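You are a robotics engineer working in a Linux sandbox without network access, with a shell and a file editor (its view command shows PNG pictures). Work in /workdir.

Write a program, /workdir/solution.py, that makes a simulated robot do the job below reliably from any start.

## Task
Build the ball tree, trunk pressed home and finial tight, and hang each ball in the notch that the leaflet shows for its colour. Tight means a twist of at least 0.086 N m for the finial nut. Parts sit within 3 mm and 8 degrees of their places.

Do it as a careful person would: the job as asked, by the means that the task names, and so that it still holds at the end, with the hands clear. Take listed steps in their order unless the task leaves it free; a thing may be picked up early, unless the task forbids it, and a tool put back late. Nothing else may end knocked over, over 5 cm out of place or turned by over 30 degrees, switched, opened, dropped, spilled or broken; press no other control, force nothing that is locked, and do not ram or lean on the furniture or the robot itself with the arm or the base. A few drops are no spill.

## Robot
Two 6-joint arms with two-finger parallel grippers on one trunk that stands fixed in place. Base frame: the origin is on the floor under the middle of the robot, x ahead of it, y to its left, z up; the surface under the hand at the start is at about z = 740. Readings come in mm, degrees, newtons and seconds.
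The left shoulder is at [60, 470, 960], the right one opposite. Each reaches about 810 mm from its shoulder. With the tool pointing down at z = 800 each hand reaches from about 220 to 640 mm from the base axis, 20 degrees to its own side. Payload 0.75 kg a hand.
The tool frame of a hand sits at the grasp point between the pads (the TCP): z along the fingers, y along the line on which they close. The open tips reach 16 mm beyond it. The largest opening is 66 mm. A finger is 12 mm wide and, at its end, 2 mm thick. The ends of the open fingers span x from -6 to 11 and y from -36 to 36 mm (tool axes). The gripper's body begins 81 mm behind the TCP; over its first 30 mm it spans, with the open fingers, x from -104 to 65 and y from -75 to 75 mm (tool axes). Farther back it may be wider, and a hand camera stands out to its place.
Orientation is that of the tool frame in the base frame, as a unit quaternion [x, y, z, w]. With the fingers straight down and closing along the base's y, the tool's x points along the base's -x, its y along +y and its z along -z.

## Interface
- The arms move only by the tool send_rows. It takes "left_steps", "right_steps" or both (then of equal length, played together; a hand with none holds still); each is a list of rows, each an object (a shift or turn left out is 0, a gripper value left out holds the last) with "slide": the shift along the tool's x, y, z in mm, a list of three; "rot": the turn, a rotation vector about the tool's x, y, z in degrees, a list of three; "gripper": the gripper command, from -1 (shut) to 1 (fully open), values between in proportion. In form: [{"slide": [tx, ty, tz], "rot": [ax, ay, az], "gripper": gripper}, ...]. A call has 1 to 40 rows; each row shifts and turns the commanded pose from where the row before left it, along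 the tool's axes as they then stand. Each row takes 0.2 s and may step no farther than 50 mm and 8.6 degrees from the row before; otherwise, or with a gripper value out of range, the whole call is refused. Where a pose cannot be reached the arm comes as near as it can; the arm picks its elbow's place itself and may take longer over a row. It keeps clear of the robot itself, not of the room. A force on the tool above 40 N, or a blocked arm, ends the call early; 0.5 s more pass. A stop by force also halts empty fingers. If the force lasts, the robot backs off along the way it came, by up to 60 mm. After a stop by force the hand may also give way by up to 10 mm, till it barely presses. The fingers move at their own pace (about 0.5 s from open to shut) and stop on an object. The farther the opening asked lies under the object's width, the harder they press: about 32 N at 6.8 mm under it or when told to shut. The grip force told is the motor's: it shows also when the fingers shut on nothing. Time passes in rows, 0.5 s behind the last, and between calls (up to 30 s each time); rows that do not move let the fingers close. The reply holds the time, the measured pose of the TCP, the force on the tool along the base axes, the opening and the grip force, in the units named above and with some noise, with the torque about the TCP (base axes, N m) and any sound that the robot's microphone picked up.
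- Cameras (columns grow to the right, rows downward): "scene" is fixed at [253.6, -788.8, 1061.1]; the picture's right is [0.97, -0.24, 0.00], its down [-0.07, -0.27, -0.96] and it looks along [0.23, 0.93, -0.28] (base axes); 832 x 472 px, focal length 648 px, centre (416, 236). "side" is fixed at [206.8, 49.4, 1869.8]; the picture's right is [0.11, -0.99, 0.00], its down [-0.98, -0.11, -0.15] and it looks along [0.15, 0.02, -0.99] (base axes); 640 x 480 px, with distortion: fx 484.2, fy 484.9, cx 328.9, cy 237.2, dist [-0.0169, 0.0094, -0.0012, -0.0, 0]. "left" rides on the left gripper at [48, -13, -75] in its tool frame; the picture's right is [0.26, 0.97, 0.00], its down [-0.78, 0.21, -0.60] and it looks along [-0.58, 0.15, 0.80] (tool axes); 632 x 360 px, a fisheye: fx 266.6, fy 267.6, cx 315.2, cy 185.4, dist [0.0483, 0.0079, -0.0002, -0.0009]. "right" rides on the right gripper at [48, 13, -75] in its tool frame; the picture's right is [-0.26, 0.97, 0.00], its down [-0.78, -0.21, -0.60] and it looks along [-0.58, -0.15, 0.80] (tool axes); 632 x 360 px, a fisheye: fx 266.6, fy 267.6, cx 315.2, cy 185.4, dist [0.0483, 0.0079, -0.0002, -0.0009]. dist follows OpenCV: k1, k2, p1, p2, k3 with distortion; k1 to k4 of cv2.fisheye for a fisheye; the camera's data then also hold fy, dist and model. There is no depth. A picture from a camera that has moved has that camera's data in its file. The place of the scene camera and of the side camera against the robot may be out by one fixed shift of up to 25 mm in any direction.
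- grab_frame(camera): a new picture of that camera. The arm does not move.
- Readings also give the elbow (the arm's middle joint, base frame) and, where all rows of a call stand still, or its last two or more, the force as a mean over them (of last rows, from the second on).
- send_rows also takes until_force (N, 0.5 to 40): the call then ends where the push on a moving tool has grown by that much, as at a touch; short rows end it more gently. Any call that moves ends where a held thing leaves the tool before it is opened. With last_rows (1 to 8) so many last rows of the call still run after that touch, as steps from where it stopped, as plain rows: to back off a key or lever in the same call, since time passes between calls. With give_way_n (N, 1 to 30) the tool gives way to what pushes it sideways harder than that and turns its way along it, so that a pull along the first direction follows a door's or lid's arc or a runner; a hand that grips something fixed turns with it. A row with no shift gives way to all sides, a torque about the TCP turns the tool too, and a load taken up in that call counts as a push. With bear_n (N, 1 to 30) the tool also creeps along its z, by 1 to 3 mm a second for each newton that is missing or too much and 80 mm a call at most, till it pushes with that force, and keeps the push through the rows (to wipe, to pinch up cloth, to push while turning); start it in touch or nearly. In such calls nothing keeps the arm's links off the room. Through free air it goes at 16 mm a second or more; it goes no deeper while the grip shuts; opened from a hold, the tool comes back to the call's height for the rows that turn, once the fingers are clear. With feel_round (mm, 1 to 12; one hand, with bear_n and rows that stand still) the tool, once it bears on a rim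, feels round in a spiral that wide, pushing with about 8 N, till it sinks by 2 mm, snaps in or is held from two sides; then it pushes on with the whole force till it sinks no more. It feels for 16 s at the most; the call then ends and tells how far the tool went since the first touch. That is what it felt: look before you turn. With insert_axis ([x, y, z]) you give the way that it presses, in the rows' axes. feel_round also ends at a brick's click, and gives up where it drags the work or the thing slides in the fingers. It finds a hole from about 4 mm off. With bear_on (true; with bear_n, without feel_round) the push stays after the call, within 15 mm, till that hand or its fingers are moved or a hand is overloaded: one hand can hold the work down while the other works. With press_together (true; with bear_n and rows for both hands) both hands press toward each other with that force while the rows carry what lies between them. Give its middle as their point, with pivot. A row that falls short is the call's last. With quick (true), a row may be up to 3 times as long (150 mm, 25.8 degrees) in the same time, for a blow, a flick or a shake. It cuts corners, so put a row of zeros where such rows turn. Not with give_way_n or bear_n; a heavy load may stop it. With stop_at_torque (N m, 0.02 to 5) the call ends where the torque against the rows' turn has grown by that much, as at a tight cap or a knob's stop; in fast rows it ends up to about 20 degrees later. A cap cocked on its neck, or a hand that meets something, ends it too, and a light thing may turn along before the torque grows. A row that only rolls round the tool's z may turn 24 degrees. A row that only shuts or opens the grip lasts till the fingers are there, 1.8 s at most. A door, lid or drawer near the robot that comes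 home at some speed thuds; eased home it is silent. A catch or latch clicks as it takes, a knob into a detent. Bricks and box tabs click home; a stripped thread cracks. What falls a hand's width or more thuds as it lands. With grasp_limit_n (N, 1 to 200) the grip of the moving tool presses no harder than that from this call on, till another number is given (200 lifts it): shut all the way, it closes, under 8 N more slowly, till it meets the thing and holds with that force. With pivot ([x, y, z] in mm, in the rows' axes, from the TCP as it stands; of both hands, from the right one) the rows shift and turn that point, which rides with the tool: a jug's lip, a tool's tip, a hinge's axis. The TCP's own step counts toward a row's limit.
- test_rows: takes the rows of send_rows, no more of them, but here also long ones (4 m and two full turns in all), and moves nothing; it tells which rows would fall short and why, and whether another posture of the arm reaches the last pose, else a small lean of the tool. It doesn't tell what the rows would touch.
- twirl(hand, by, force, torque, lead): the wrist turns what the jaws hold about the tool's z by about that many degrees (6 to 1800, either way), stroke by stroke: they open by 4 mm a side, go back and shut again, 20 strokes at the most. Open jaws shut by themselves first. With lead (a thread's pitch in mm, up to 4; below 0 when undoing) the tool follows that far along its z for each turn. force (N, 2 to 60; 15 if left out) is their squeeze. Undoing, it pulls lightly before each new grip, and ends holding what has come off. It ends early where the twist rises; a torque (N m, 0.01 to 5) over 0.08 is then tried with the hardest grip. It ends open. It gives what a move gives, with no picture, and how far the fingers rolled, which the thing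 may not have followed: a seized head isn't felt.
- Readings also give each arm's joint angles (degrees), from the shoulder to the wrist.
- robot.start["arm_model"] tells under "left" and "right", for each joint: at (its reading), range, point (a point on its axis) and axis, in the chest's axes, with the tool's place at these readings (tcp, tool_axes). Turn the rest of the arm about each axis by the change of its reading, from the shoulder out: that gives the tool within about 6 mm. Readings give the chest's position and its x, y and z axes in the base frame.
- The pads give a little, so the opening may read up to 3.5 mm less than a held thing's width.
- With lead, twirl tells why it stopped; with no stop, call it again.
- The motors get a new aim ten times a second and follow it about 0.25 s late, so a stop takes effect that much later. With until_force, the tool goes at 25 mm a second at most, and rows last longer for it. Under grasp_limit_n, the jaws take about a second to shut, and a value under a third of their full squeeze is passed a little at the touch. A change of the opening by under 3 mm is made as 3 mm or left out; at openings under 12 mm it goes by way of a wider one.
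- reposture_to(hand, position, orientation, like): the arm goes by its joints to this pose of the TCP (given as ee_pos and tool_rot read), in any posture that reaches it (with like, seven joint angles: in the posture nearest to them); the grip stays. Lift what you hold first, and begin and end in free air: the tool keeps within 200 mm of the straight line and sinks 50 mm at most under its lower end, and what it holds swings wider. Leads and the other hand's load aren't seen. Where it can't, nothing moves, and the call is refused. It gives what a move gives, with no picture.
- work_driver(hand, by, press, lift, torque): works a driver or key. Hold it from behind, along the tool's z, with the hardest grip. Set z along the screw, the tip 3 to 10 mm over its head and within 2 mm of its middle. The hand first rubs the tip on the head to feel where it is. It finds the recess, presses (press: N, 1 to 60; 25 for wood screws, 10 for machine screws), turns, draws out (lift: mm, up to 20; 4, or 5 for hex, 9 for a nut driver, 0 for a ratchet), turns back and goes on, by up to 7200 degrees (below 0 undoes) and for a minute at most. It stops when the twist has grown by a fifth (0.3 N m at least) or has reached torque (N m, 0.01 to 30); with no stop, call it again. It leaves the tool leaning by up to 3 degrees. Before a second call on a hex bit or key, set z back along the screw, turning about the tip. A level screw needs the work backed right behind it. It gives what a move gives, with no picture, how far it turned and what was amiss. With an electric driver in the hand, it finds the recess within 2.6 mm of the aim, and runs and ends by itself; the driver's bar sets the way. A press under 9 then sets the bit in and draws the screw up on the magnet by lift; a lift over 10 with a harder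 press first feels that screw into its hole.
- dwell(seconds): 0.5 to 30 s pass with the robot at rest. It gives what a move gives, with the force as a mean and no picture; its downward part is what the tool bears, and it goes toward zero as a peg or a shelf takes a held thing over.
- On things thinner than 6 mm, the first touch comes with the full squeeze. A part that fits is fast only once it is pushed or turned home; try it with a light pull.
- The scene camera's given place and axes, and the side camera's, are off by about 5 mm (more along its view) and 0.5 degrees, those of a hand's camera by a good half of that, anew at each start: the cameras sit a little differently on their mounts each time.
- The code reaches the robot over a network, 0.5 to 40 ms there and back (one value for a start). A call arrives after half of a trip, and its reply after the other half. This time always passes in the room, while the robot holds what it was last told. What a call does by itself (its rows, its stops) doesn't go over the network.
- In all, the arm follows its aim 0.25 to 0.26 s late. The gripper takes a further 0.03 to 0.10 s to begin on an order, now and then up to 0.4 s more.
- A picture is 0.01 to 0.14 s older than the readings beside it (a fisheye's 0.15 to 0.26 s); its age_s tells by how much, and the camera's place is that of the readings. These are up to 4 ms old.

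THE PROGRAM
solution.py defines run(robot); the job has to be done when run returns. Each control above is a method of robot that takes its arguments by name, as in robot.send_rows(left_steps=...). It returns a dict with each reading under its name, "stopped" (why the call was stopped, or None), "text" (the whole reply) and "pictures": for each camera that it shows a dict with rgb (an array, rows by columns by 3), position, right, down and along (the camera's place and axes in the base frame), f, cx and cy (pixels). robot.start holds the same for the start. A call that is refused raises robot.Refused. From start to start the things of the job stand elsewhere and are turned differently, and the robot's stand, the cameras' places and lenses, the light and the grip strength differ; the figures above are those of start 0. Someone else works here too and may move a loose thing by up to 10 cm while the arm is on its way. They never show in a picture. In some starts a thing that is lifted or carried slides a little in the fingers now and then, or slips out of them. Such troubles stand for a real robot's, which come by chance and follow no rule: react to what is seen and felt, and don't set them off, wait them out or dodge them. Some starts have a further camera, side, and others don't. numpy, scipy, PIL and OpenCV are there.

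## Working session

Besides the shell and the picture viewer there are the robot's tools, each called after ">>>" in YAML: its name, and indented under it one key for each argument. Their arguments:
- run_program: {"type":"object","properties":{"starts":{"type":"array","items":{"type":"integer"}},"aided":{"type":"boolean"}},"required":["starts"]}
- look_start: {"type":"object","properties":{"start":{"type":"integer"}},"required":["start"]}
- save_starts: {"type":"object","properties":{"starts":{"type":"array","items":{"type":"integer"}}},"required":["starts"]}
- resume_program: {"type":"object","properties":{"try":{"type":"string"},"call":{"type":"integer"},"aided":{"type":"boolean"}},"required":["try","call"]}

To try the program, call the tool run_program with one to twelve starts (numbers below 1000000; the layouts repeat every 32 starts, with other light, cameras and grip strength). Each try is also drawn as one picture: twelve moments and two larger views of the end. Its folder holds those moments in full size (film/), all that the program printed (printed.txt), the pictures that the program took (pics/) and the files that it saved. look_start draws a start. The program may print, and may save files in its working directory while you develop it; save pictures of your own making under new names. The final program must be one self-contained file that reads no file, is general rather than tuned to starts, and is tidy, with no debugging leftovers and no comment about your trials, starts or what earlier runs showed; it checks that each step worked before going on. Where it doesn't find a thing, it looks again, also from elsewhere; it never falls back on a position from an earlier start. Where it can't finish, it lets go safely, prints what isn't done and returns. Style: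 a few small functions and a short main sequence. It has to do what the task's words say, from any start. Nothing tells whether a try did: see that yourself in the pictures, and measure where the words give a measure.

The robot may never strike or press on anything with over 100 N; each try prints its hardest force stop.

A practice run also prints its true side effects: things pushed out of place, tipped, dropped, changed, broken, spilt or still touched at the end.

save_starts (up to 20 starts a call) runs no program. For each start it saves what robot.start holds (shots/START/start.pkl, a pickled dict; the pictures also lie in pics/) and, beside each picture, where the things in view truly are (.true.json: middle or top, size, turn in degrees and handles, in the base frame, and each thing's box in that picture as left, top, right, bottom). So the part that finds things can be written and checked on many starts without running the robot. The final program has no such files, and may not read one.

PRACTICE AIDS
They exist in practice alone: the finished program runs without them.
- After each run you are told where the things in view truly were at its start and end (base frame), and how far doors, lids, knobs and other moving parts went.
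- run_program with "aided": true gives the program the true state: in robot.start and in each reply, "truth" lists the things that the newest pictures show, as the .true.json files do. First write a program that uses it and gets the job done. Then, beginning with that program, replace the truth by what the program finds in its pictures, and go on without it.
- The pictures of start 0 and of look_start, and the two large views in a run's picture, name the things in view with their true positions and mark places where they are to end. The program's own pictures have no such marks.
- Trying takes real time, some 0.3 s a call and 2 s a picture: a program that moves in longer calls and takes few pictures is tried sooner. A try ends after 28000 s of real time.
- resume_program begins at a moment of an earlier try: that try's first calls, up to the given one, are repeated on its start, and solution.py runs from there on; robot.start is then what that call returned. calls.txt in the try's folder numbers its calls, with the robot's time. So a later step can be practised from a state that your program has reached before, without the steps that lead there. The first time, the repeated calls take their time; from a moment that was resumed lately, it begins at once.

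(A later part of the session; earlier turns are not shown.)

```bash
cd /workdir; cat src/60_plan.py src/55_scene.py
```

```text
# ---------------------------------------------------------------- planning a move

APPROACH, LIFT = 45, 32
LOWER_ARM, LOWER_BEAD, UPPER_ARM, UPPER_BEAD, NUT_LOOSE, NUT_TIGHT = 103, 126, 149, 172, 207, 201.5
ALL_ROUND = np.arange(0, 360, 7.5)


class Grips:
    """Tool poses, in a thing's frame, that pinch it at a point along one of some lines, so deep in the fingers."""

    def __init__(self, point, lines, depth, width, opening, force=200, cost=0, swings=ALL_ROUND, off_centre=2):
        across = frame(np.array(lines, float), -Z + 1e-3 * X) @ about(X, 90) @ about(Y, 90)
        self.poses = product(shift(point), across, about(Y, swings), shift([-off_centre, 0, -depth]))
        self.point, self.width, self.opening, self.force, self.cost = point, width, opening, force, cost


def ring_lines(rolls):
    return np.concatenate([axis(about(X, rolls), 1) * side for side in (-1, 1)])


SHANK_GRIPS = Grips(Z * 130, spokes(4), 6, 10, 36)
PRESS_GRIPS = Grips(Z * 135, spokes(4), 6, 10, 36, swings=range(-16, 17, 8))
SHALLOW_SHANK_GRIPS = Grips(Z * 110, spokes(4), 12, 10, 36, cost=30)
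SHANK_TOP_GRIPS = Grips(Z * 175, spokes(4), 6, 10, 36, swings=range(-32, 33, 8))
TREE_GRIPS = Grips(Z * UPPER_BEAD, spokes(24), 6, 40, 58, swings=range(-24, 25, 8))
HUB_GRIPS = Grips(Z * 2, [Y, -Y], 11.5, 26, 44)
SLANTED_HUB_GRIPS = Grips(Z * 3, axis(about(X, [-16, -8, 8, 16, 164, 172, 188, 196]), 1), 14, 26, 38, cost=30)
BEAD_GRIPS = Grips(0 * Z, spokes(24), 6, 40, 58)
NUT_GRIPS = Grips(0 * Z, spokes(24), 8, 26, 44)
NUT_END_GRIPS = Grips(Z * 3.5, [Z, -Z], 13, 35, 48, cost=20)
NUT_TOP_GRIPS = Grips(0 * Z, spokes(24), 8, 26, 44, swings=0, off_centre=0)
RING_GRIPS = Grips(0 * Z, ring_lines([-30, -15, 0, 15, 30]), 6, 29.5, 46, 16)
SPHERE_GRIPS = Grips(-Z * RING_UP, axis(product(about(Z, range(0, 360, 15)), about(Y, range(-60, 61, 20))), 0), 7, 42, 58,
                     20, cost=10)
HANDLES = {TRUNK: [SHANK_GRIPS, SHALLOW_SHANK_GRIPS], ARM: [HUB_GRIPS, SLANTED_HUB_GRIPS], BEAD: [BEAD_GRIPS], NUT: [NUT_GRIPS, NUT_END_GRIPS],
           **{kind: [RING_GRIPS, SPHERE_GRIPS] for kind in BALL_KINDS}}


class Places:
    """Poses at which a thing may be let go: any of the sites, in the holder's frame, with any of the turns.

    The entry lists offsets from the site, in its frame, through which the lead point of the thing comes in, in steps
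    as long as the paces. The second offset is the mouth. The thing may be stopped only within the leeway of an offset.
    If the holder keeps the thing, the place is its seat.
    """

    def __init__(self, holder, sites, turns, entry, handles, costs=0, lead=0 * Z, leeway=8, paces=(6, 2.5, 9), keeps=True):
        self.holder, self.sites, self.turns, self.entry = holder, product(sites), product(turns), np.array(entry, float)
        self.handles, self.lead, self.leeway, self.paces, self.keeps = handles, lead, leeway, paces, keeps and holder
        self.costs = np.broadcast_to(costs, (len(self.sites), len(self.turns)))

    def site(self, index):
        return (self.holder.pose if self.holder else np.eye(4)) @ self.sites[index]

    def way_in(self, index, tool):
        """The poses along the entry for a tool pose that is given in the site's frame."""
        return self.site(index)[..., None, :, :] @ shift(self.entry) @ tool[..., None, :, :]


Plan = collections.namedtuple("Plan", "cost hand grips grip places site turn")


def lean_cost(poses):
    lean = angle(axis(poses, 2), -Z)
    return np.where(lean < 62, .4 * lean + np.maximum(lean - 38, 0), np.inf)


def effort(hand, poses):
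    """How awkward the poses are for a hand; infinite where it cannot reach."""
    slack = hand.slack(poses)
    return np.where(slack > .5, lean_cost(poses) + 1.5 * np.maximum(18 - slack, 0) + hand.dislike(poses), np.inf)


def free_along(hand, paths, opening, room):
    """The least gap along each path of poses; negative where a path is blocked."""
    gaps = np.full(len(paths), 6.0)
    for k in range(paths.shape[1]):
        alive = gaps > 0
        gaps[alive] = np.minimum(gaps[alive], hand.clearance(paths[alive, k], opening, room, 3, 6) - 1)
    return gaps


def way_out(thing):
    """The shifts that take a thing out of where it is."""
    if not thing.seat:
        return np.array([Z * LIFT])
    places, index = thing.seat
    out = placed(places.site(index), places.entry[0]) - at(thing.pose)
    return np.array([out * Z, out])


def grip_costs(hand, pose, grips, room, exits=np.zeros((0, 3))):
    """The cost of each grip on a thing at this pose; infinite where the hand cannot come in and leave."""
    tools = pose @ grips.poses
    costs = effort(hand, tools) + grips.cost
    alive = np.isfinite(costs)
    backs = tools[alive, None] @ shift(np.outer([0, 15, 30, APPROACH], -Z))
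    gaps = free_along(hand, backs, grips.opening, room)
    paths = np.concatenate([backs, shift(exits) @ tools[alive, None]], 1)
    costs[alive] = np.where(gaps > 0, effort(hand, paths).max(1) + grips.cost + 6 - gaps, np.inf)
    return costs


def best_put(scene, thing, hand, grips, holds, hold_costs, places):
    """The cheapest plan that takes a thing to one of the places with one of the given holds, or None."""
    tools = places.turns @ holds[:, None]
    hopes = (hold_costs[:, None] + places.costs.min(0) + lean_cost(tools)).ravel()
    g, m = np.unravel_index(np.argsort(hopes)[:min(np.isfinite(hopes).sum(), 200_000 // len(places.sites))], tools.shape[:2])
    n, k = np.nonzero(np.isfinite(places.costs[:, m]))
    g, m = g[k], m[k]
    ends = places.site(n) @ tools[g, m]
    costs = hold_costs[g] + places.costs[n, m] + effort(hand, ends) + .03 * abs(hand.joints(ends) - hand.q).sum(-1)
    host = [part for part in places.holder.family if part.kind not in BALL_KINDS] if places.holder else []
    room, load_room = scene.room(thing.family), scene.room(thing.family + host, floor=0)
    order = np.argsort(costs)[:np.isfinite(costs).sum()]
    for i in np.array_split(order, len(order) // 150 + 1):
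        paths = places.way_in(n[i], tools[g[i], m[i]])
        backs = paths[:, -1:] @ shift(np.outer([0, 20, APPROACH], -Z))
        costs[i] += effort(hand, np.concatenate([paths, backs], 1)).max(1) - effort(hand, ends[i])
        gaps = free_along(hand, backs, grips.opening, room)
        alive = (gaps > 0) & np.isfinite(costs[i])
        i, paths, gaps = i[alive], paths[alive], gaps[alive]
        steps = np.concatenate([paths[:, 1:], paths[:, 1:] / 2 + paths[:, :-1] / 2, paths[:, :1]], 1)
        gaps = np.minimum(gaps, free_along(hand, steps, grips.width, room))
        loads = placed(paths @ inverse(holds[g[i]])[:, None], thing.bulk)
        gaps = np.minimum(gaps, load_room.distance(loads, 12).min((1, 2), initial=6) - 1)
        if (gaps > 0).any():
            totals = np.where(gaps > 0, costs[i] + 6 - gaps, np.inf)
            j = totals.argmin()
            return Plan(totals[j], hand, grips, holds[g[i[j]]], places, n[i[j]], places.turns[m[i[j]]])


def plan_move(scene, thing, places):
    """The cheapest plan that takes a thing to the places, with its present grip if it is held; or None."""
    plans = []
    for hand, grips in itertools.product(scene.hands, places.handles):
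        if thing.holder is hand and hand.grips is grips:
            plans.append(best_put(scene, thing, hand, grips, inverse(thing.local)[None], np.zeros(1), places))
        elif thing.holder not in scene.hands:
            room = scene.room(aim=thing)
            costs = grip_costs(hand, thing.pose, grips, room, way_out(thing))
            keep = np.isfinite(costs)
            plans.append(best_put(scene, thing, hand, grips, grips.poses[keep], costs[keep], places))
    return min(filter(None, plans), key=lambda plan: plan.cost, default=None)


# ---------------------------------------------------------------- the places

INNER, OUTER, BAR_TIP, NOTCH_DEPTH = 70, 122, 140, 1


def socket(holder):
    return Places(holder, np.eye(4), about(Z, range(0, 360, 90)), np.outer([55, TENON + 7, TENON - 8, 3], Z), HANDLES[TRUNK],
                  lead=-Z * TENON, leeway=3)


def on_trunk(base, height, half, turns, grips):
    """The place for a part that is threaded on the trunk. It is let go as low as the stud allows."""
    lows = np.array([STUD_TOP + 20, STUD_TOP + 5, SHANK_TOP - 10, max(STUD_TOP - 82, height - half + 1)])
    entry = np.outer(lows + half - height, Z)
    return Places(base, shift(Z * height), turns, entry, [grips], lead=-Z * half, leeway=3)


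def on_stud(base):
    return Places(base, shift(Z * NUT_LOOSE), about(Z, ALL_ROUND), np.outer([28, 11, -1], Z), [NUT_TOP_GRIPS],
                  lead=-Z * 14, leeway=3)


def notch(arm, side, radius):
    """The place of a ball that hangs at this radius from the trunk. It may be threaded on a little askew."""
    yaws, pitches, rolls = np.array(list(itertools.product((-12, 0, 12), range(-21, 22, 7), range(-30, 31, 15)))).T
    turns = product(about(Z, yaws) @ about(Y, pitches) @ about(X, rolls), about(Z, [0, 180]))
    entry = [[BAR_TIP + 22 - radius, 0, 11.5], [BAR_TIP - 5 - radius, 0, 11.5], [0, 0, 11.5], [0, 0, 2.5]]
    return Places(arm, about(Z, side) @ shift([radius, 0, NOTCH_DEPTH - RING_BORE]), turns, entry, [RING_GRIPS],
                  np.repeat(abs(yaws) + .7 * abs(pitches) + .7 * abs(rolls), 2), paces=(6, 6, 2.5))


def free_spots(scene, thing, radius, step=30):
    """Points on the table with a free circle of this radius round them."""
    inland = cv2.distanceTransform(np.pad(scene.top.astype(np.uint8), 1), cv2.DIST_L2, 3)[1:-1, 1:-1] * CELL
    every = slice(None, None, int(step / CELL))
    spots = GRID[every, every][inland[every, every] > radius + 20]
    others = np.concatenate([other.points for other in scene.things if other not in thing.family])
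    return spots[cKDTree(others * FLAT).query(spots * FLAT)[0] > radius]


def remoteness(hand, points):
    reach = hand.range(points)
    return .1 * abs(reach - 400) + .4 * np.maximum(reach - 540, 0)


def tilts(angles):
    turns = [about(Z, np.arange(0, 360, 15)) if not tilt else
             product(about(Z, np.arange(0, 360, 15)), turn(spokes(8) * tilt)) for tilt in angles]
    return np.concatenate(turns)


def on_table(scene, thing, spots, level, turns, costs):
    turns = turns @ shift(-thing.kind.middle)
    costs = costs + np.where(norm((spots - at(thing.rest)) * FLAT) < 40, np.inf, 0)[:, None]
    return Places(None, shift(spots + Z * level), turns, np.outer([35, 8, -.5], Z), HANDLES[thing.kind], costs,
                  thing.kind.middle)


def in_holes(scene, ball, holder, holes, bore, angles):
    """The places of a ball that stands in one of the holes of the board or the block."""
    sites, turns = shift(holes + Z * np.sqrt(BALL ** 2 - bore ** 2)), tilts(angles)
    where = placed(holder.pose, holes)
    taken = np.min([norm((where - other.middle) * FLAT) for other in scene.things if other is not holder], 0) < 35
    costs = np.where(taken, np.inf, remoteness(scene.hands[0], where))[:, None] + angle(axis(turns, 2), Z)
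    return Places(holder, sites, turns @ shift(-ball.kind.middle), np.outer([40, 14, 1], Z), HANDLES[ball.kind], costs,
                  ball.kind.middle, keeps=False)


def upright_stopovers(scene, thing):
    """Places where the thing stands upright and the left hand can take it well."""
    if thing.kind is TRUNK:
        return [socket(scene.block)]
    ball, left = thing.kind in BALL_KINDS, scene.hands[0]
    spots = free_spots(scene, thing, 45 if thing.kind is not ARM else 25)
    spots = spots[(left.range(spots) < 640) & (norm((spots - scene.base.middle) * FLAT) > (230 if ball else 0))]
    turns = tilts([0, 8, 16] if thing.kind is NUT else [0])
    costs = remoteness(left, spots)[:, None] + angle(axis(turns, 2), Z) + 25 * ball
    found = [on_table(scene, thing, spots, TAIL if ball else thing.kind.level, turns, costs)]
    if ball:
        found += [in_holes(scene, thing, scene.board, BOARD_HOLES, 10.8, [0, 7, 14]),
                  in_holes(scene, thing, scene.block, np.zeros((1, 3)), 7.2, [0, 5])]
    return found


def lying_stopovers(scene, thing):
    """Places where the thing lies as it does now, but so that a hand can come from the end that is to be on top."""
    if angle(axis(thing.rest, 2), Z) < 45:
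        return []
    spots = free_spots(scene, thing, 62 if thing.kind is not TRUNK else 110, 45)
    turns = about(Z, np.arange(0, 360, 15)) @ put_at(thing.rest, 0 * Z)
    tools = shift(spots + Z * 20)[:, None] @ downward(heading(-axis(turns, 2)), 50)
    costs = np.full(tools.shape[:2], 200.0)
    for hand, extra in zip(scene.hands, (0, 15)):
        alive = hand.slack(tools) > 10
        clear = hand.clearance(tools[alive], OPEN, scene.room([thing], floor=0), limit=12) > 10
        costs[alive] = np.minimum(costs[alive], np.where(clear, extra + remoteness(hand, at(tools[alive])), 200))
    return [on_table(scene, thing, spots, placed(thing.rest, thing.kind.middle)[2] - TABLE, turns, costs)]


def station_costs(scene, spots, yaws):
    """How hard it is for the left hand to work round the tree at these spots, with its lower arm at these yaws."""
    left = scene.hands[0]
    space = np.minimum(spots[:, 0] - Room.PLATFORM[0] + 30, cKDTree(scene.walls * FLAT).query(spots * FLAT)[0])
    reach = left.range(spots)
    costs = (np.interp(reach, [0, 280, 360, 420, 490, 620, 900], [2000, 40, 0, 0, 35, 200 if scene.bare else 3000, 9000])
             + np.interp(space, [0, 195, 250], [2000, 55, 0]))[:, None]
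    best = left.bearing(spots) + np.interp(reach, [450, 550], [60, 45])
    costs = costs + 1.5 * abs((yaws - best[:, None] + 90) % 180 - 90)
    for thing in scene.things:
        if thing.kind in BALL_KINDS and not thing.holder and not scene.bare:
            costs += .5 * np.maximum(235 - norm((thing.middle - spots) * FLAT), 0)[:, None]
        elif thing.kind in (ARM, BEAD, NUT) and not thing.holder:
            offsets = np.sort(abs(placed(about(Z, -yaws), thing.middle - spots)[..., :2])).swapaxes(0, 1)
            costs += 4 * np.maximum(105 - norm((offsets - [0, BAR_TIP]).clip(0)), 0)
    return costs


def stations(scene, grips):
    """The places for the tree. While it is bare, the table is crowded and it had best stay about where it is."""
    here, yaws = scene.base.middle * FLAT + Z * TABLE, np.arange(0, 360, 5)
    spots = np.r_[[here], free_spots(scene, scene.base, 84, 15)]
    costs = station_costs(scene, spots, yaws) + (.6 if scene.bare else .03) * norm(spots - here)[:, None]
    return Places(None, shift(spots + Z * BASE_HIGH), about(Z, yaws), np.outer([20, 9, -2], Z), [grips],
                  np.where(costs < costs.min() + 80, costs, np.inf))


def cheapest_plan(scene, thing, choices):
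    return min(filter(None, (plan_move(scene, thing, places) for places in choices)), key=lambda plan: plan.cost,
               default=None)


def next_move(scene, thing, goals):
    """A plan that takes a thing to one of the goals, or else to where it can be taken up better; or None."""
    return (cheapest_plan(scene, thing, goals) or cheapest_plan(scene, thing, upright_stopovers(scene, thing))
            or cheapest_plan(scene, thing, lying_stopovers(scene, thing)))


# ---------------------------------------------------------------- what is known of the table

# Views from above all things: x and y of the point looked at; turn from the bearing, lean and roll of the tool.
SURVEY = {"left": [(300, 620, -20, -10, 0), (560, 620, -10, 10, 0), (640, 400, 0, 20, 0), (430, 430, 60, 0, 30),
                   (280, 330, 0, -15, 0), (460, 250, -70, 25, 0), (460, 200, 0, 20, -70), (640, 150, 0, 25, 0),
                   (460, 150, -60, 0, -30), (440, 100, 50, 25, 0), (440, 100, 0, 20, 70), (300, 80, 0, -5, 0),
                   (420, -60, 0, 15, 0)],
          "right": [(280, -300, 0, -15, 0), (560, -300, 0, 10, 0), (420, -200, 60, 0, 30), (400, -150, 70, 25, 0),
                    (400, -100, 0, 20, 70), (600, -80, 0, 25, 0), (400, -80, -60, 0, -30), (400, -50, -50, 25, 0),
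                    (400, -50, 0, 20, -70), (280, -60, 0, -5, 0), (440, 100, 0, 20, 0)]}
UNSEEN = [brick([200, -700, 955], [800, 900, 955], 15), brick([200, 750, 955], [800, 750, 1400], 15)]
PARTS = [ARM, ARM, BEAD, BEAD] + 2 * BALL_KINDS + [NUT]


def survey_views(hand, room, look):
    """Takes views of all the table that a hand can see, from other sides than last time, and parks it."""
    views, twist = [], next(hand.twists)
    for x, y, swing, lean, roll in SURVEY[hand.side]:
        target = np.array([x, y, TABLE])
        poses = hand.facing(target, downward(hand.bearing(target) + swing + twist, lean, roll), np.arange(300, 500, 15.0))
        poses = poses[(hand.slack(poses) > 6) & (hand.gaps(poses, OPEN, room) > 20)]
        if len(poses):
            hand.travel(poses[0], room)
            views.append(look(hand))
    hand.park(room)
    return views


class Scene:
    """The hands and the things. The first views from above also calibrate the hands."""

    def __init__(self, hands):
        self.hands, self.things, self.stale, self.troubled = hands, [], False, False
        self.top = (GRID[..., 0] < 740) & (abs(GRID[..., 1] - 180) < 560)
        views = self.first_views()
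        self.base, self.board = self.add(BASE, views), self.add(BOARD, views)
        calibrate([sighting for view in views for thing in self.things for sighting in self.glimpse(view, thing)])
        for view in views:
            view.place()
        self.block = self.add(BLOCK, views)
        self.trunk = Thing(TRUNK, self.block.pose)
        self.trunk.give_to(self.block)
        self.trunk.seat = socket(self.block), 0
        self.things.append(self.trunk)
        self.top, self.walls = table_top(views, self.things)
        for kind in PARTS:
            self.add(kind, views)
        fits = [(view, thing, Fit([view], thing.kind.shape, thing.pose, [3, 3, 1, .5, .5, 2], (6, 4, 2, 2)))
                for view in views for thing in self.things if thing is not self.trunk and shows(view, thing) > .7]
        calibrate([sighting for sighting in fits if sighting[2].score > .72])

    def first_views(self):
        views, room = [], Room(UNSEEN)
        for hand in self.hands:
            hand.line(shift(Z * 25) @ hand.pose)
            hand.park(room)
        for hand in self.hands:
            own = survey_views(hand, room, Hand.look)
            learn_table_tones(hand, own)
            views += own
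        return views

    def add(self, kind, views):
        place, yaw, likeness = search(kind, views, self.top, self.things)
        if likeness < .25:
            raise Trouble("no %s is to be seen" % kind.name)
        self.things.append(Thing(kind, locate(kind, best_views(views, place), place, yaw).pose))
        return self.things[-1]

    @staticmethod
    def glimpse(view, thing):
        """A sighting of a thing in a view whose place is only roughly known, or none."""
        if shows(view, thing) < .6:
            return []
        place, yaw, _ = search(thing.kind, [view], around(thing.middle, 70))
        fit = locate(thing.kind, [view], place, yaw)
        fit = Fit([view], thing.kind.shape, fit.pose, [9, 9, 9, 3, 3, 3])
        period = 90 if thing.kind is BASE else 180
        laps = np.round(heading(axis(inverse(thing.pose) @ fit.pose, 0)) / period)
        fit = Fit([view], thing.kind.shape, fit.pose @ about(Z, -laps * period), [3, 3, 3, 1, 1, 1], (3, 2))
        return [(view, thing, fit)] if fit.score > .7 and fit.seen > .6 else []

    @property
    def bare(self):
        """Whether the tree has no arms yet."""
        return len(self.base.parts) < 2

    def loose(self, *kinds):
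        """The things of these kinds that are on the table, from the one nearest to the tree."""
        return sorted((thing for thing in self.things if thing.kind in kinds and not thing.holder),
                      key=lambda thing: norm(thing.middle - self.base.middle))

    def room(self, without=(), floor=TABLE, aim=None):
        """The obstacles. Those that are large, on the tree or aimed at are known exactly."""
        things = [thing for thing in self.things if thing not in without and not thing.root.holder]
        exact = [thing for thing in things
                 if thing is aim or thing.kind in SUPPORTS or thing.holder and thing.kind not in BALL_KINDS]
        return Room([self.walls] + [thing.points for thing in things if thing not in exact],
                    [thing.points for thing in exact], floor)

    def make_way_for(self, hand):
        for other in self.hands:
            if other is not hand and not other.parked:
                other.park(self.room())

    def go(self, hand, pose, opening=None, aim=None):
        self.make_way_for(hand)
        hand.travel(pose, self.room(aim=aim), opening)
```

```bash
cd /workdir; cat src/32_fit.py src/35_things.py src/50_search.py
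```

```text
# ---------------------------------------------------------------- fitting outlines to pictures

def find_edges(view, rows, reach):
    """Seeks an edge across each outline point: normals, pixels found, their weights, and what is in sight."""
    points, kind = rows[:, :3], rows[:, 9:]
    uv = view.project(points)
    side = np.cross(rows[:, 3:6], points - view.eye)
    side = unit(side * np.sign((side * rows[:, 6:9]).sum(1))[:, None])
    tangent = unit(view.project(points + .2 * rows[:, 3:6]) - uv)
    normal = tangent[:, ::-1] * [1, -1]
    normal *= np.sign(((view.project(points + .2 * side) - uv) * normal).sum(1))[:, None]
    steps = np.arange(-reach - 1.5, reach + 1.6, .5)
    line = uv[:, None] + normal[:, None] * steps[:, None]
    profile = sum(sample(view.channels, line + tangent[:, None] * k) for k in (-1, 0, 1)) / 3
    fall = np.moveaxis(profile[:, :-4] - profile[:, 4:], 2, 0)
    light, red, green = fall[:3] / (profile[..., 0].mean(1)[:, None] + 15)
    size = np.sqrt(light ** 2 + red ** 2 + 2 * green ** 2)
    edge = np.select([kind == WOOD, kind == HOLE, kind == BRASS],
                     [np.maximum(red, 0) + .15 * size, light, np.maximum(.7 * red + green, .4 * fall[3])], size).clip(0)
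    steps, hidden = steps[2:-2], sample(view.hidden, line[:, 2:-2], 2) > np.where(kind == BY_FINGER, 1.1, .1)
    peak = np.pad((edge[:, 1:-1] >= edge[:, :-2]) & (edge[:, 1:-1] > edge[:, 2:]), ((0, 0), (1, 1)))
    merit = (peak & ~hidden) * (np.minimum(edge, .35) + .1 * edge) * (1 - .5 * (steps / (reach + .5)) ** 2)
    i, k = merit.argmax(1).clip(1, len(steps) - 2), np.arange(len(uv))
    a, b, c = edge[k, i - 1], edge[k, i], edge[k, i + 1]
    offset = steps[i] + .5 * np.clip(.5 * (a - c) / (a - 2 * b + c - 1e-9), -.5, .5)
    seen = ~hidden[:, len(steps) // 2]
    return normal, uv + normal * offset[:, None], np.clip((b - .04) / .16, 0, 1) * (merit[k, i] > 0) * seen, seen


class Fit:
    """The pose near a guess at which an outline meets the edges in some views, and a score from 0 to 1.

    The spread tells how far the guess may be out: mm along, then degrees about the axes of the pivot.
    """

    def __init__(self, views, shape, guess, spread, reaches=(8, 5, 3, 2, 2), pivot=None):
        prior, change = np.diag(1 / np.array(spread, float) ** 2), np.zeros(6)
        self.pose, self.pivot = guess, shift(at(guess)) if pivot is None else pivot
        for reach in reaches:
            slope, error, weight, seen = map(np.concatenate, zip(*[self.measure(v, shape, reach) for v in views]))
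            step = np.zeros(6)
            for scale in (reach / 2, reach / 3, reach / 4, reach / 4):
                trust = weight / (1 + ((error - slope @ step) / scale) ** 2) ** 2 / max(.5, scale) ** 2
                step = np.linalg.solve(slope.T @ (slope * trust[:, None]) + prior,
                                       slope.T @ (trust * error) - prior @ change)
            change += step
            self.pose = self.pivot @ shift(change[:3]) @ turn(change[3:]) @ inverse(self.pivot) @ guess
        self.good = weight * (abs(error - slope @ step) < 1 + .3 * (len(views) > 1))
        self.seen = seen.mean()
        self.score = self.good.sum() / max(seen.sum(), .25 * len(seen))
        self.match = self.good.sum() / max(seen.sum(), min(.25 * len(seen), 20))

    def measure(self, view, shape, reach):
        own = shape(placed(inverse(self.pose), view.eye))
        rows = moved(own, self.pose)
        normal, found, weight, seen = find_edges(view, rows, reach)
        self.edges = own[:, :3], normal, found
        uv = view.project(rows[:, :3])
        slope = np.stack([((view.project(rows[:, :3] + .1 * axis(self.pivot, k)) - uv) * normal).sum(1) / .1
                          for k in range(3)], 1)
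        slope = np.c_[slope, np.radians(np.cross(placed(inverse(self.pivot), rows[:, :3]), slope))]
        return slope, ((found - uv) * normal).sum(1), weight, seen


# ---------------------------------------------------------------- the things

def brick(low, high, step=6):
    ticks = [np.linspace(a, b, int((b - a) / step) + 2) for a, b in zip(low, high)]
    return np.stack(np.meshgrid(*ticks), -1).reshape(-1, 3)


def turned(profile, step=5):
    """Points on a turned shape whose profile lists (radius, height)."""
    rz = np.concatenate([np.linspace(a, b, int(norm(np.subtract(b, a)) / step) + 2)
                         for a, b in zip(profile, profile[1:])])
    return np.unique(np.concatenate([spokes(int(r * 6.3 / step) + 1) * r + Z * z for r, z in rz]), axis=0)


def globe(radius):
    return turned(spokes(24)[:13, 1::-1] * radius)


class Kind:
    """What things of one sort have in common.

    The body holds points on the surface. Loose on the table, the middle is at the given level, and the thing is in
    one of its postures, turned by one of its yaws. A fit that reaches the mark is believed.
    """

    def __init__(self, name, shape, body, level, postures=np.eye(4), yaws=(0,), middle=0 * Z, colour="wood", mark=.55):
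        self.name, self.shape, self.body, self.level, self.middle = name, shape, body, level, middle
        self.postures, self.yaws, self.colour, self.mark = product(postures), yaws, colour, mark

    def posed(self, place, turns):
        return shift(place) @ turns @ shift(-self.middle)


THIRDS = about(Z, [0, 30, 60])
RING_POINTS = np.roll(spokes(24), 1, axis=1) * (RING + RING_BORE) / 2
BALL_BODY = np.r_[globe(BALL) - Z * RING_UP, RING_POINTS + 2 * X, RING_POINTS - 2 * X, np.outer([22, 66, 69], -Z)]
BALL_TILTS = about(Y, [10, 20, 32, 45, 58, 70, 82, 90, 98, 104, 110])
BALL_POSTURES = np.r_[about(Z, range(0, 180, 10)), product(about(Z, range(0, 360, 8)), BALL_TILTS, about(Z, range(0, 180, 15)))]
TRUNK_BODY = np.r_[brick([-7, -7, -TENON], [7, 7, 0]), turned([(12, 0), (12, COLLAR), (6, COLLAR)]),
                   brick([-5, -5, COLLAR], [5, 5, SHANK_TOP]), turned([(3, SHANK_TOP), (3, STUD_TOP)])]

BASE = Kind("base", base_outline, turned([(0, 0), (70, 0), (70, -BASE_HIGH)]), BASE_HIGH, THIRDS)
BOARD = Kind("board", board_outline, brick([-135, -66, -BOARD_HIGH], [135, 66, 0], 8), BOARD_HIGH, yaws=range(0, 180, 3))
BLOCK = Kind("block", block_outline, brick([-45, -45, -BLOCK_HIGH], [45, 45, 0], 8), BLOCK_HIGH, yaws=range(0, 90, 4))
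TRUNK = Kind("trunk", trunk_outline, TRUNK_BODY, 12, about(Y, 90), range(0, 360, 3), 50 * Z, mark=.45)
ARM = Kind("arm", arm_outline, np.r_[brick([-140, -3, -7], [140, 3, 5], 7), brick([-13, -13, -7], [13, 13, 7])], 7,
           yaws=range(0, 180, 2), mark=.45)
BEAD = Kind("bead", bead_outline, globe(20.3).clip([-21, -21, -16], [21, 21, 16]), 16, THIRDS, colour="green")
NUT = Kind("finial", nut_outline, turned([(0, 0)] + NUT_PROFILE) - 14 * Z, 14,
           np.r_[[np.eye(4)], product(about(Z, range(0, 360, 30)), about(Y, 98))])
BALLS = {colour: Kind(colour + " ball", ball_outline, BALL_BODY, 28, BALL_POSTURES, middle=-Z * RING_UP, colour=colour,
                      mark=.42) for colour in ("red", "blue", "cream", "yellow")}
BALL_KINDS, SUPPORTS = list(BALLS.values()), [BASE, BOARD, BLOCK]


class Thing:
    """A thing with its pose. It moves with its holder, which is another thing or a hand."""

    def __init__(self, kind, pose):
        self.kind, self.holder, self.local, self.parts = kind, None, pose, []
        self.seat, self.rest = None, pose

    @property
    def pose(self):
        return self.local if self.holder is None else self.holder.pose @ self.local

    @pose.setter
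    def pose(self, pose):
        self.local = pose if self.holder is None else inverse(self.holder.pose) @ pose

    def give_to(self, holder):
        pose = self.pose
        if self.holder:
            self.holder.parts.remove(self)
        if holder:
            holder.parts.append(self)
        self.holder, self.pose = holder, pose

    @property
    def family(self):
        return [self] + [member for part in self.parts for member in part.family]

    @property
    def root(self):
        return self.holder.root if isinstance(self.holder, Thing) else self

    @property
    def mark(self):
        return self.kind.mark - .15 * bool(self.root.parts)

    def outline(self, eye):
        """The outline of the thing with its parts, but without the balls, which swing."""
        parts = [moved(part.outline(placed(inverse(part.local), eye)), part.local)
                 for part in self.parts if part.kind not in BALL_KINDS]
        rows = np.concatenate([self.own_outline(eye)] + parts)
        for part in self.parts:
            if part.kind is BEAD:
                rows = rows[~behind_sphere(rows[:, :3], at(part.local), 19, eye)]
        return rows

    def own_outline(self, eye):
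        """The outline without any hole that the trunk fills."""
        rows = self.kind.shape(eye)
        return rows[rows[:, 9] != HOLE] if self.root.parts else rows

    def level(self):
        """Sets a support flat on the table."""
        self.pose = shift(at(self.pose) * FLAT + Z * (TABLE + self.kind.level)) @ about(Z, heading(axis(self.pose, 0)))

    @property
    def points(self):
        return placed(self.pose, self.kind.body)

    @property
    def bulk(self):
        """A few hundred points on the thing and on all that it holds, in its own frame."""
        points = placed(inverse(self.pose), np.concatenate([member.points for member in self.family]))
        return points[::len(points) // 300 + 1]

    @property
    def middle(self):
        return placed(self.pose, self.kind.middle)

    @property
    def tilt(self):
        return angle(axis(self.pose, 2), Z)


class Room:
    """Tells how far points are from the floor, the robot's trunk and two sets of obstacles."""

    PLATFORM = np.array([185, 900])
    DOUBT = 5

    def __init__(self, rough=(), exact=(), floor=TABLE):
        self.floor = floor
        self.sets = [(cKDTree(np.concatenate(points)), doubt)
                     for points, doubt in ((rough, self.DOUBT), (exact, 0)) if len(points)]

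    def distance(self, points, limit=70):
        found = [points[..., 2] - self.floor, norm((points[..., ::2] - self.PLATFORM).clip(0)) - self.DOUBT]
        found += [tree.query(points, distance_upper_bound=limit)[0] - doubt for tree, doubt in self.sets]
        return np.min(found, 0)


# ---------------------------------------------------------------- finding things

CELL = 2.5
GRID = np.stack(np.meshgrid(np.arange(180, 920, CELL), np.arange(-620, 920, CELL), [TABLE], indexing="ij"), -1)[:, :, 0]


def learn_table_tones(hand, views):
    points = brick([300, -150, TABLE], [620, 550, TABLE], 10)
    tones = np.concatenate([sample(view.tones, view.project(points)) for view in views])
    hand.table_tones = np.median(tones[tones[:, 2] > np.percentile(tones[:, 2], 90) - .6], 0)


def draw_hull(image, points):
    hull = cv2.convexHull(points.round().astype(np.int32))
    return cv2.polylines(cv2.fillConvexPoly(image, hull, 1), [hull], True, 1, 3)


def coverage(views, colour, points, known=()):
    """How much of a colour the views show at these points. What the known things hide counts as not seen."""
    total, weight = 0, 1e-3
    for view in views:
        hidden, uv, sight = view.hidden.copy(), view.project(points), view.eye - points
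        for thing in known:
            draw_hull(hidden, view.project(thing.points))
        seen = (sample(hidden, uv, 1) == 0) * (sight[..., 2] * 300 / norm(sight) ** 2) ** 4
        total, weight = total + seen * sample(view.colour(colour), uv), weight + seen
    return (total / weight).astype(np.float32)


def colour_share(views, kind, middles):
    """How much of its colour the views show for a round thing with its middle at each of these places."""
    return coverage(views, kind.colour, middles[..., None, :] + globe(13)).mean(-1)


def stencil(kind, yaw):
    """A filter that is positive on a thing's footprint and negative on a rim around it."""
    points = placed(kind.posed(0 * Z, about(Z, yaw) @ kind.postures[0]), kind.body)[:, :2]
    cells = ((points - 1.5 * unit(points)) / CELL).round().astype(int)
    half = abs(cells).max() + 8
    inside = np.zeros((2 * half + 1,) * 2, np.float32)
    inside[tuple((cells + half).T)] = 1
    inside = cv2.morphologyEx(inside, cv2.MORPH_CLOSE, np.ones((5, 5)))
    rim = cv2.dilate(inside, np.ones((11, 11))) - cv2.dilate(inside, np.ones((3, 3)))
    return inside / inside.sum() - rim / rim.sum()


def around(place, radius):
    distances = norm((GRID - place) * FLAT)
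    return distances < distances.min() + radius


def search(kind, views, allowed, known=()):
    """The place and yaw at which the views show a footprint best, within the allowed cells, and how well."""
    rows, columns = np.nonzero(allowed)
    margin = int(norm(kind.body - kind.middle).max() / CELL) + 6
    window = tuple(slice(max(k.min() - margin, 0), k.max() + margin) for k in (rows, columns))
    points = GRID[window] + Z * kind.level
    known = [thing for thing in known if thing.kind.colour == kind.colour or thing.kind not in SUPPORTS]
    cover = coverage(views, kind.colour, points, known)
    peaks = [cv2.minMaxLoc(cv2.filter2D(cover, -1, stencil(kind, yaw), borderType=cv2.BORDER_CONSTANT),
                           allowed[window].astype(np.uint8))[1::2] + (yaw,) for yaw in kind.yaws]
    likeness, (column, row), yaw = max(peaks)
    return points[row, column], yaw, likeness


def shows(view, thing):
    """The share of a thing that is in a view, if that is from near enough."""
    sight = view.eye - thing.middle
    return (sample(view.hidden, view.project(thing.points), 1) == 0).mean() * (norm(sight) < 520) * (angle(sight, Z) < 55)


def best_views(views, point, count=3):
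    """The views that show a point from nearest and most freely."""
    def merit(view):
        sight = view.eye - point
        return (sample(view.hidden, view.project(point + 25 * spokes(12)), 1) == 0).mean() * sight[2] / norm(sight) ** 2
    return sorted(views, key=merit)[-count:]


def sphere_centre(views, colour, place):
    """The place near by at which a sphere's rim lies on the sharpest change of tone, with the colour inside it."""
    places = place + brick([-18, -18, -13], [18, 18, 23], 1.8)
    merit = -.002 * norm(places - place)
    for view in views:
        out = placed(frame(view.eye - place, [.3, .9, .1]), spokes(32))
        tones = np.dstack([view.tones, view.colour(colour, 1.2)])
        inside, outside = (sample(tones, view.project(places[:, None] + out * (BALL + side))) for side in (-1, 1))
        step = inside - outside
        merit += (np.minimum(norm(step[..., :3] * [5, 10, 1.5]), 1) + .6 * step[..., 3]).mean(1)
    return at(Fit(views, lambda eye: sphere(0 * Z, BALL, eye), shift(places[merit.argmax()]), [2] * 6, (3, 2)).pose)


def brass_on_ring(views, poses):
    """From 0 to 1: how well the rings of balls at these poses cover the brass in the views."""
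    rings, merit = placed(poses, RING_POINTS), 0
    for view in views:
        uv, sight = view.project(rings), placed(poses, -Z * RING_UP)[..., None, :] - view.eye
        unseen = (angle(rings - view.eye, sight) < np.degrees(BALL / norm(sight))) | (sample(view.hidden, uv, 1) > 0)
        brass, table = view.colour("brass", .8), view.colour("table", .8)
        glint = sample(table, view.project(placed(poses, .7 * RING_POINTS))) - sample(table, uv)
        merit += np.where(unseen, .3, np.maximum(sample(brass, uv), .7 * glint)).mean(-1)
    return merit / len(views) - (rings[..., 2].min(-1) < TABLE - 5)


WOBBLES = product(shift(-Z * RING_UP), turn(brick([-6, -6, -12], [6, 6, 12], 3.1)), shift(Z * RING_UP))


def locate_ball(views, starts):
    """The best fit of a ball near one of these poses. A few unlike ones that have brass on the ring are followed up."""
    merit, fits = brass_on_ring(views, starts), []
    for _ in range(4):
        start = starts[merit.argmax()]
        merit[(norm(at(starts) - at(start)) < 9) & (abs(axis(starts, 0) @ axis(start, 0)) > .96)] = -1
        start = start @ WOBBLES[brass_on_ring(views, start @ WOBBLES).argmax()]
        fits.append(Fit(views, ball_outline, start, [2, 2, 2, 4, 4, 4], (4, 3, 2, 2)))
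        edges = Fit(views, ring_outline, fits[-1].pose, [.1] * 6, (2,)).good.sum() / 58 / len(views)
        fits[-1].score = (edges + brass_on_ring(views, fits[-1].pose)) / 2
    return max(fits, key=lambda fit: fit.score)


def locate(kind, views, place, yaw=0):
    """The best fit of a loose thing whose middle is near the place, in whichever posture."""
    spread, reaches = [7, 7, 2, .5, .5, 20 if len(kind.postures) > 1 else 4], (12, 8, 6, 4, 2, 2)
    if kind.colour != "wood":
        place, spread, reaches = sphere_centre(views, kind.colour, place), [1.5, 1.5, 1.5, 1, 1, 20], (5, 4, 3, 2, 2)
    starts = kind.posed(place, about(Z, yaw) @ kind.postures)
    if kind in BALL_KINDS:
        return locate_ball(views, starts)
    return max((Fit(views, kind.shape, start, spread, reaches) for start in starts), key=lambda fit: fit.score)


def table_top(views, known):
    """The cells of the table that are not under a large stranger such as the leaflet, and points on the walls."""
    bare = (coverage(views, "table", GRID) > .4).astype(np.uint8)
    _, _, stats, _ = cv2.connectedComponentsWithStats(cv2.erode(bare, np.ones((5, 5))))
    left, near, wide, deep, _ = stats[1 + stats[1:, 4].argmax()]
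    for thing in known:
        draw_hull(bare, (thing.points - GRID[0, 0])[:, 1::-1] / CELL)
    top = np.zeros_like(bare)
    top[near:near + deep, left:left + wide] = cv2.morphologyEx(bare, cv2.MORPH_CLOSE, np.ones((35, 35)))[
        near:near + deep, left:left + wide]
    border = cv2.morphologyEx(top, cv2.MORPH_GRADIENT, np.ones((4, 4)))
    border[:near + 20], border[:, :left + 20] = 0, 0
    feet = GRID[::3, ::3][border[::3, ::3] > 0]
    return cv2.erode(top, np.ones((3, 25))) > 0, np.concatenate([feet + (Z + .4 * X) * height for height in range(0, 420, 10)])
```

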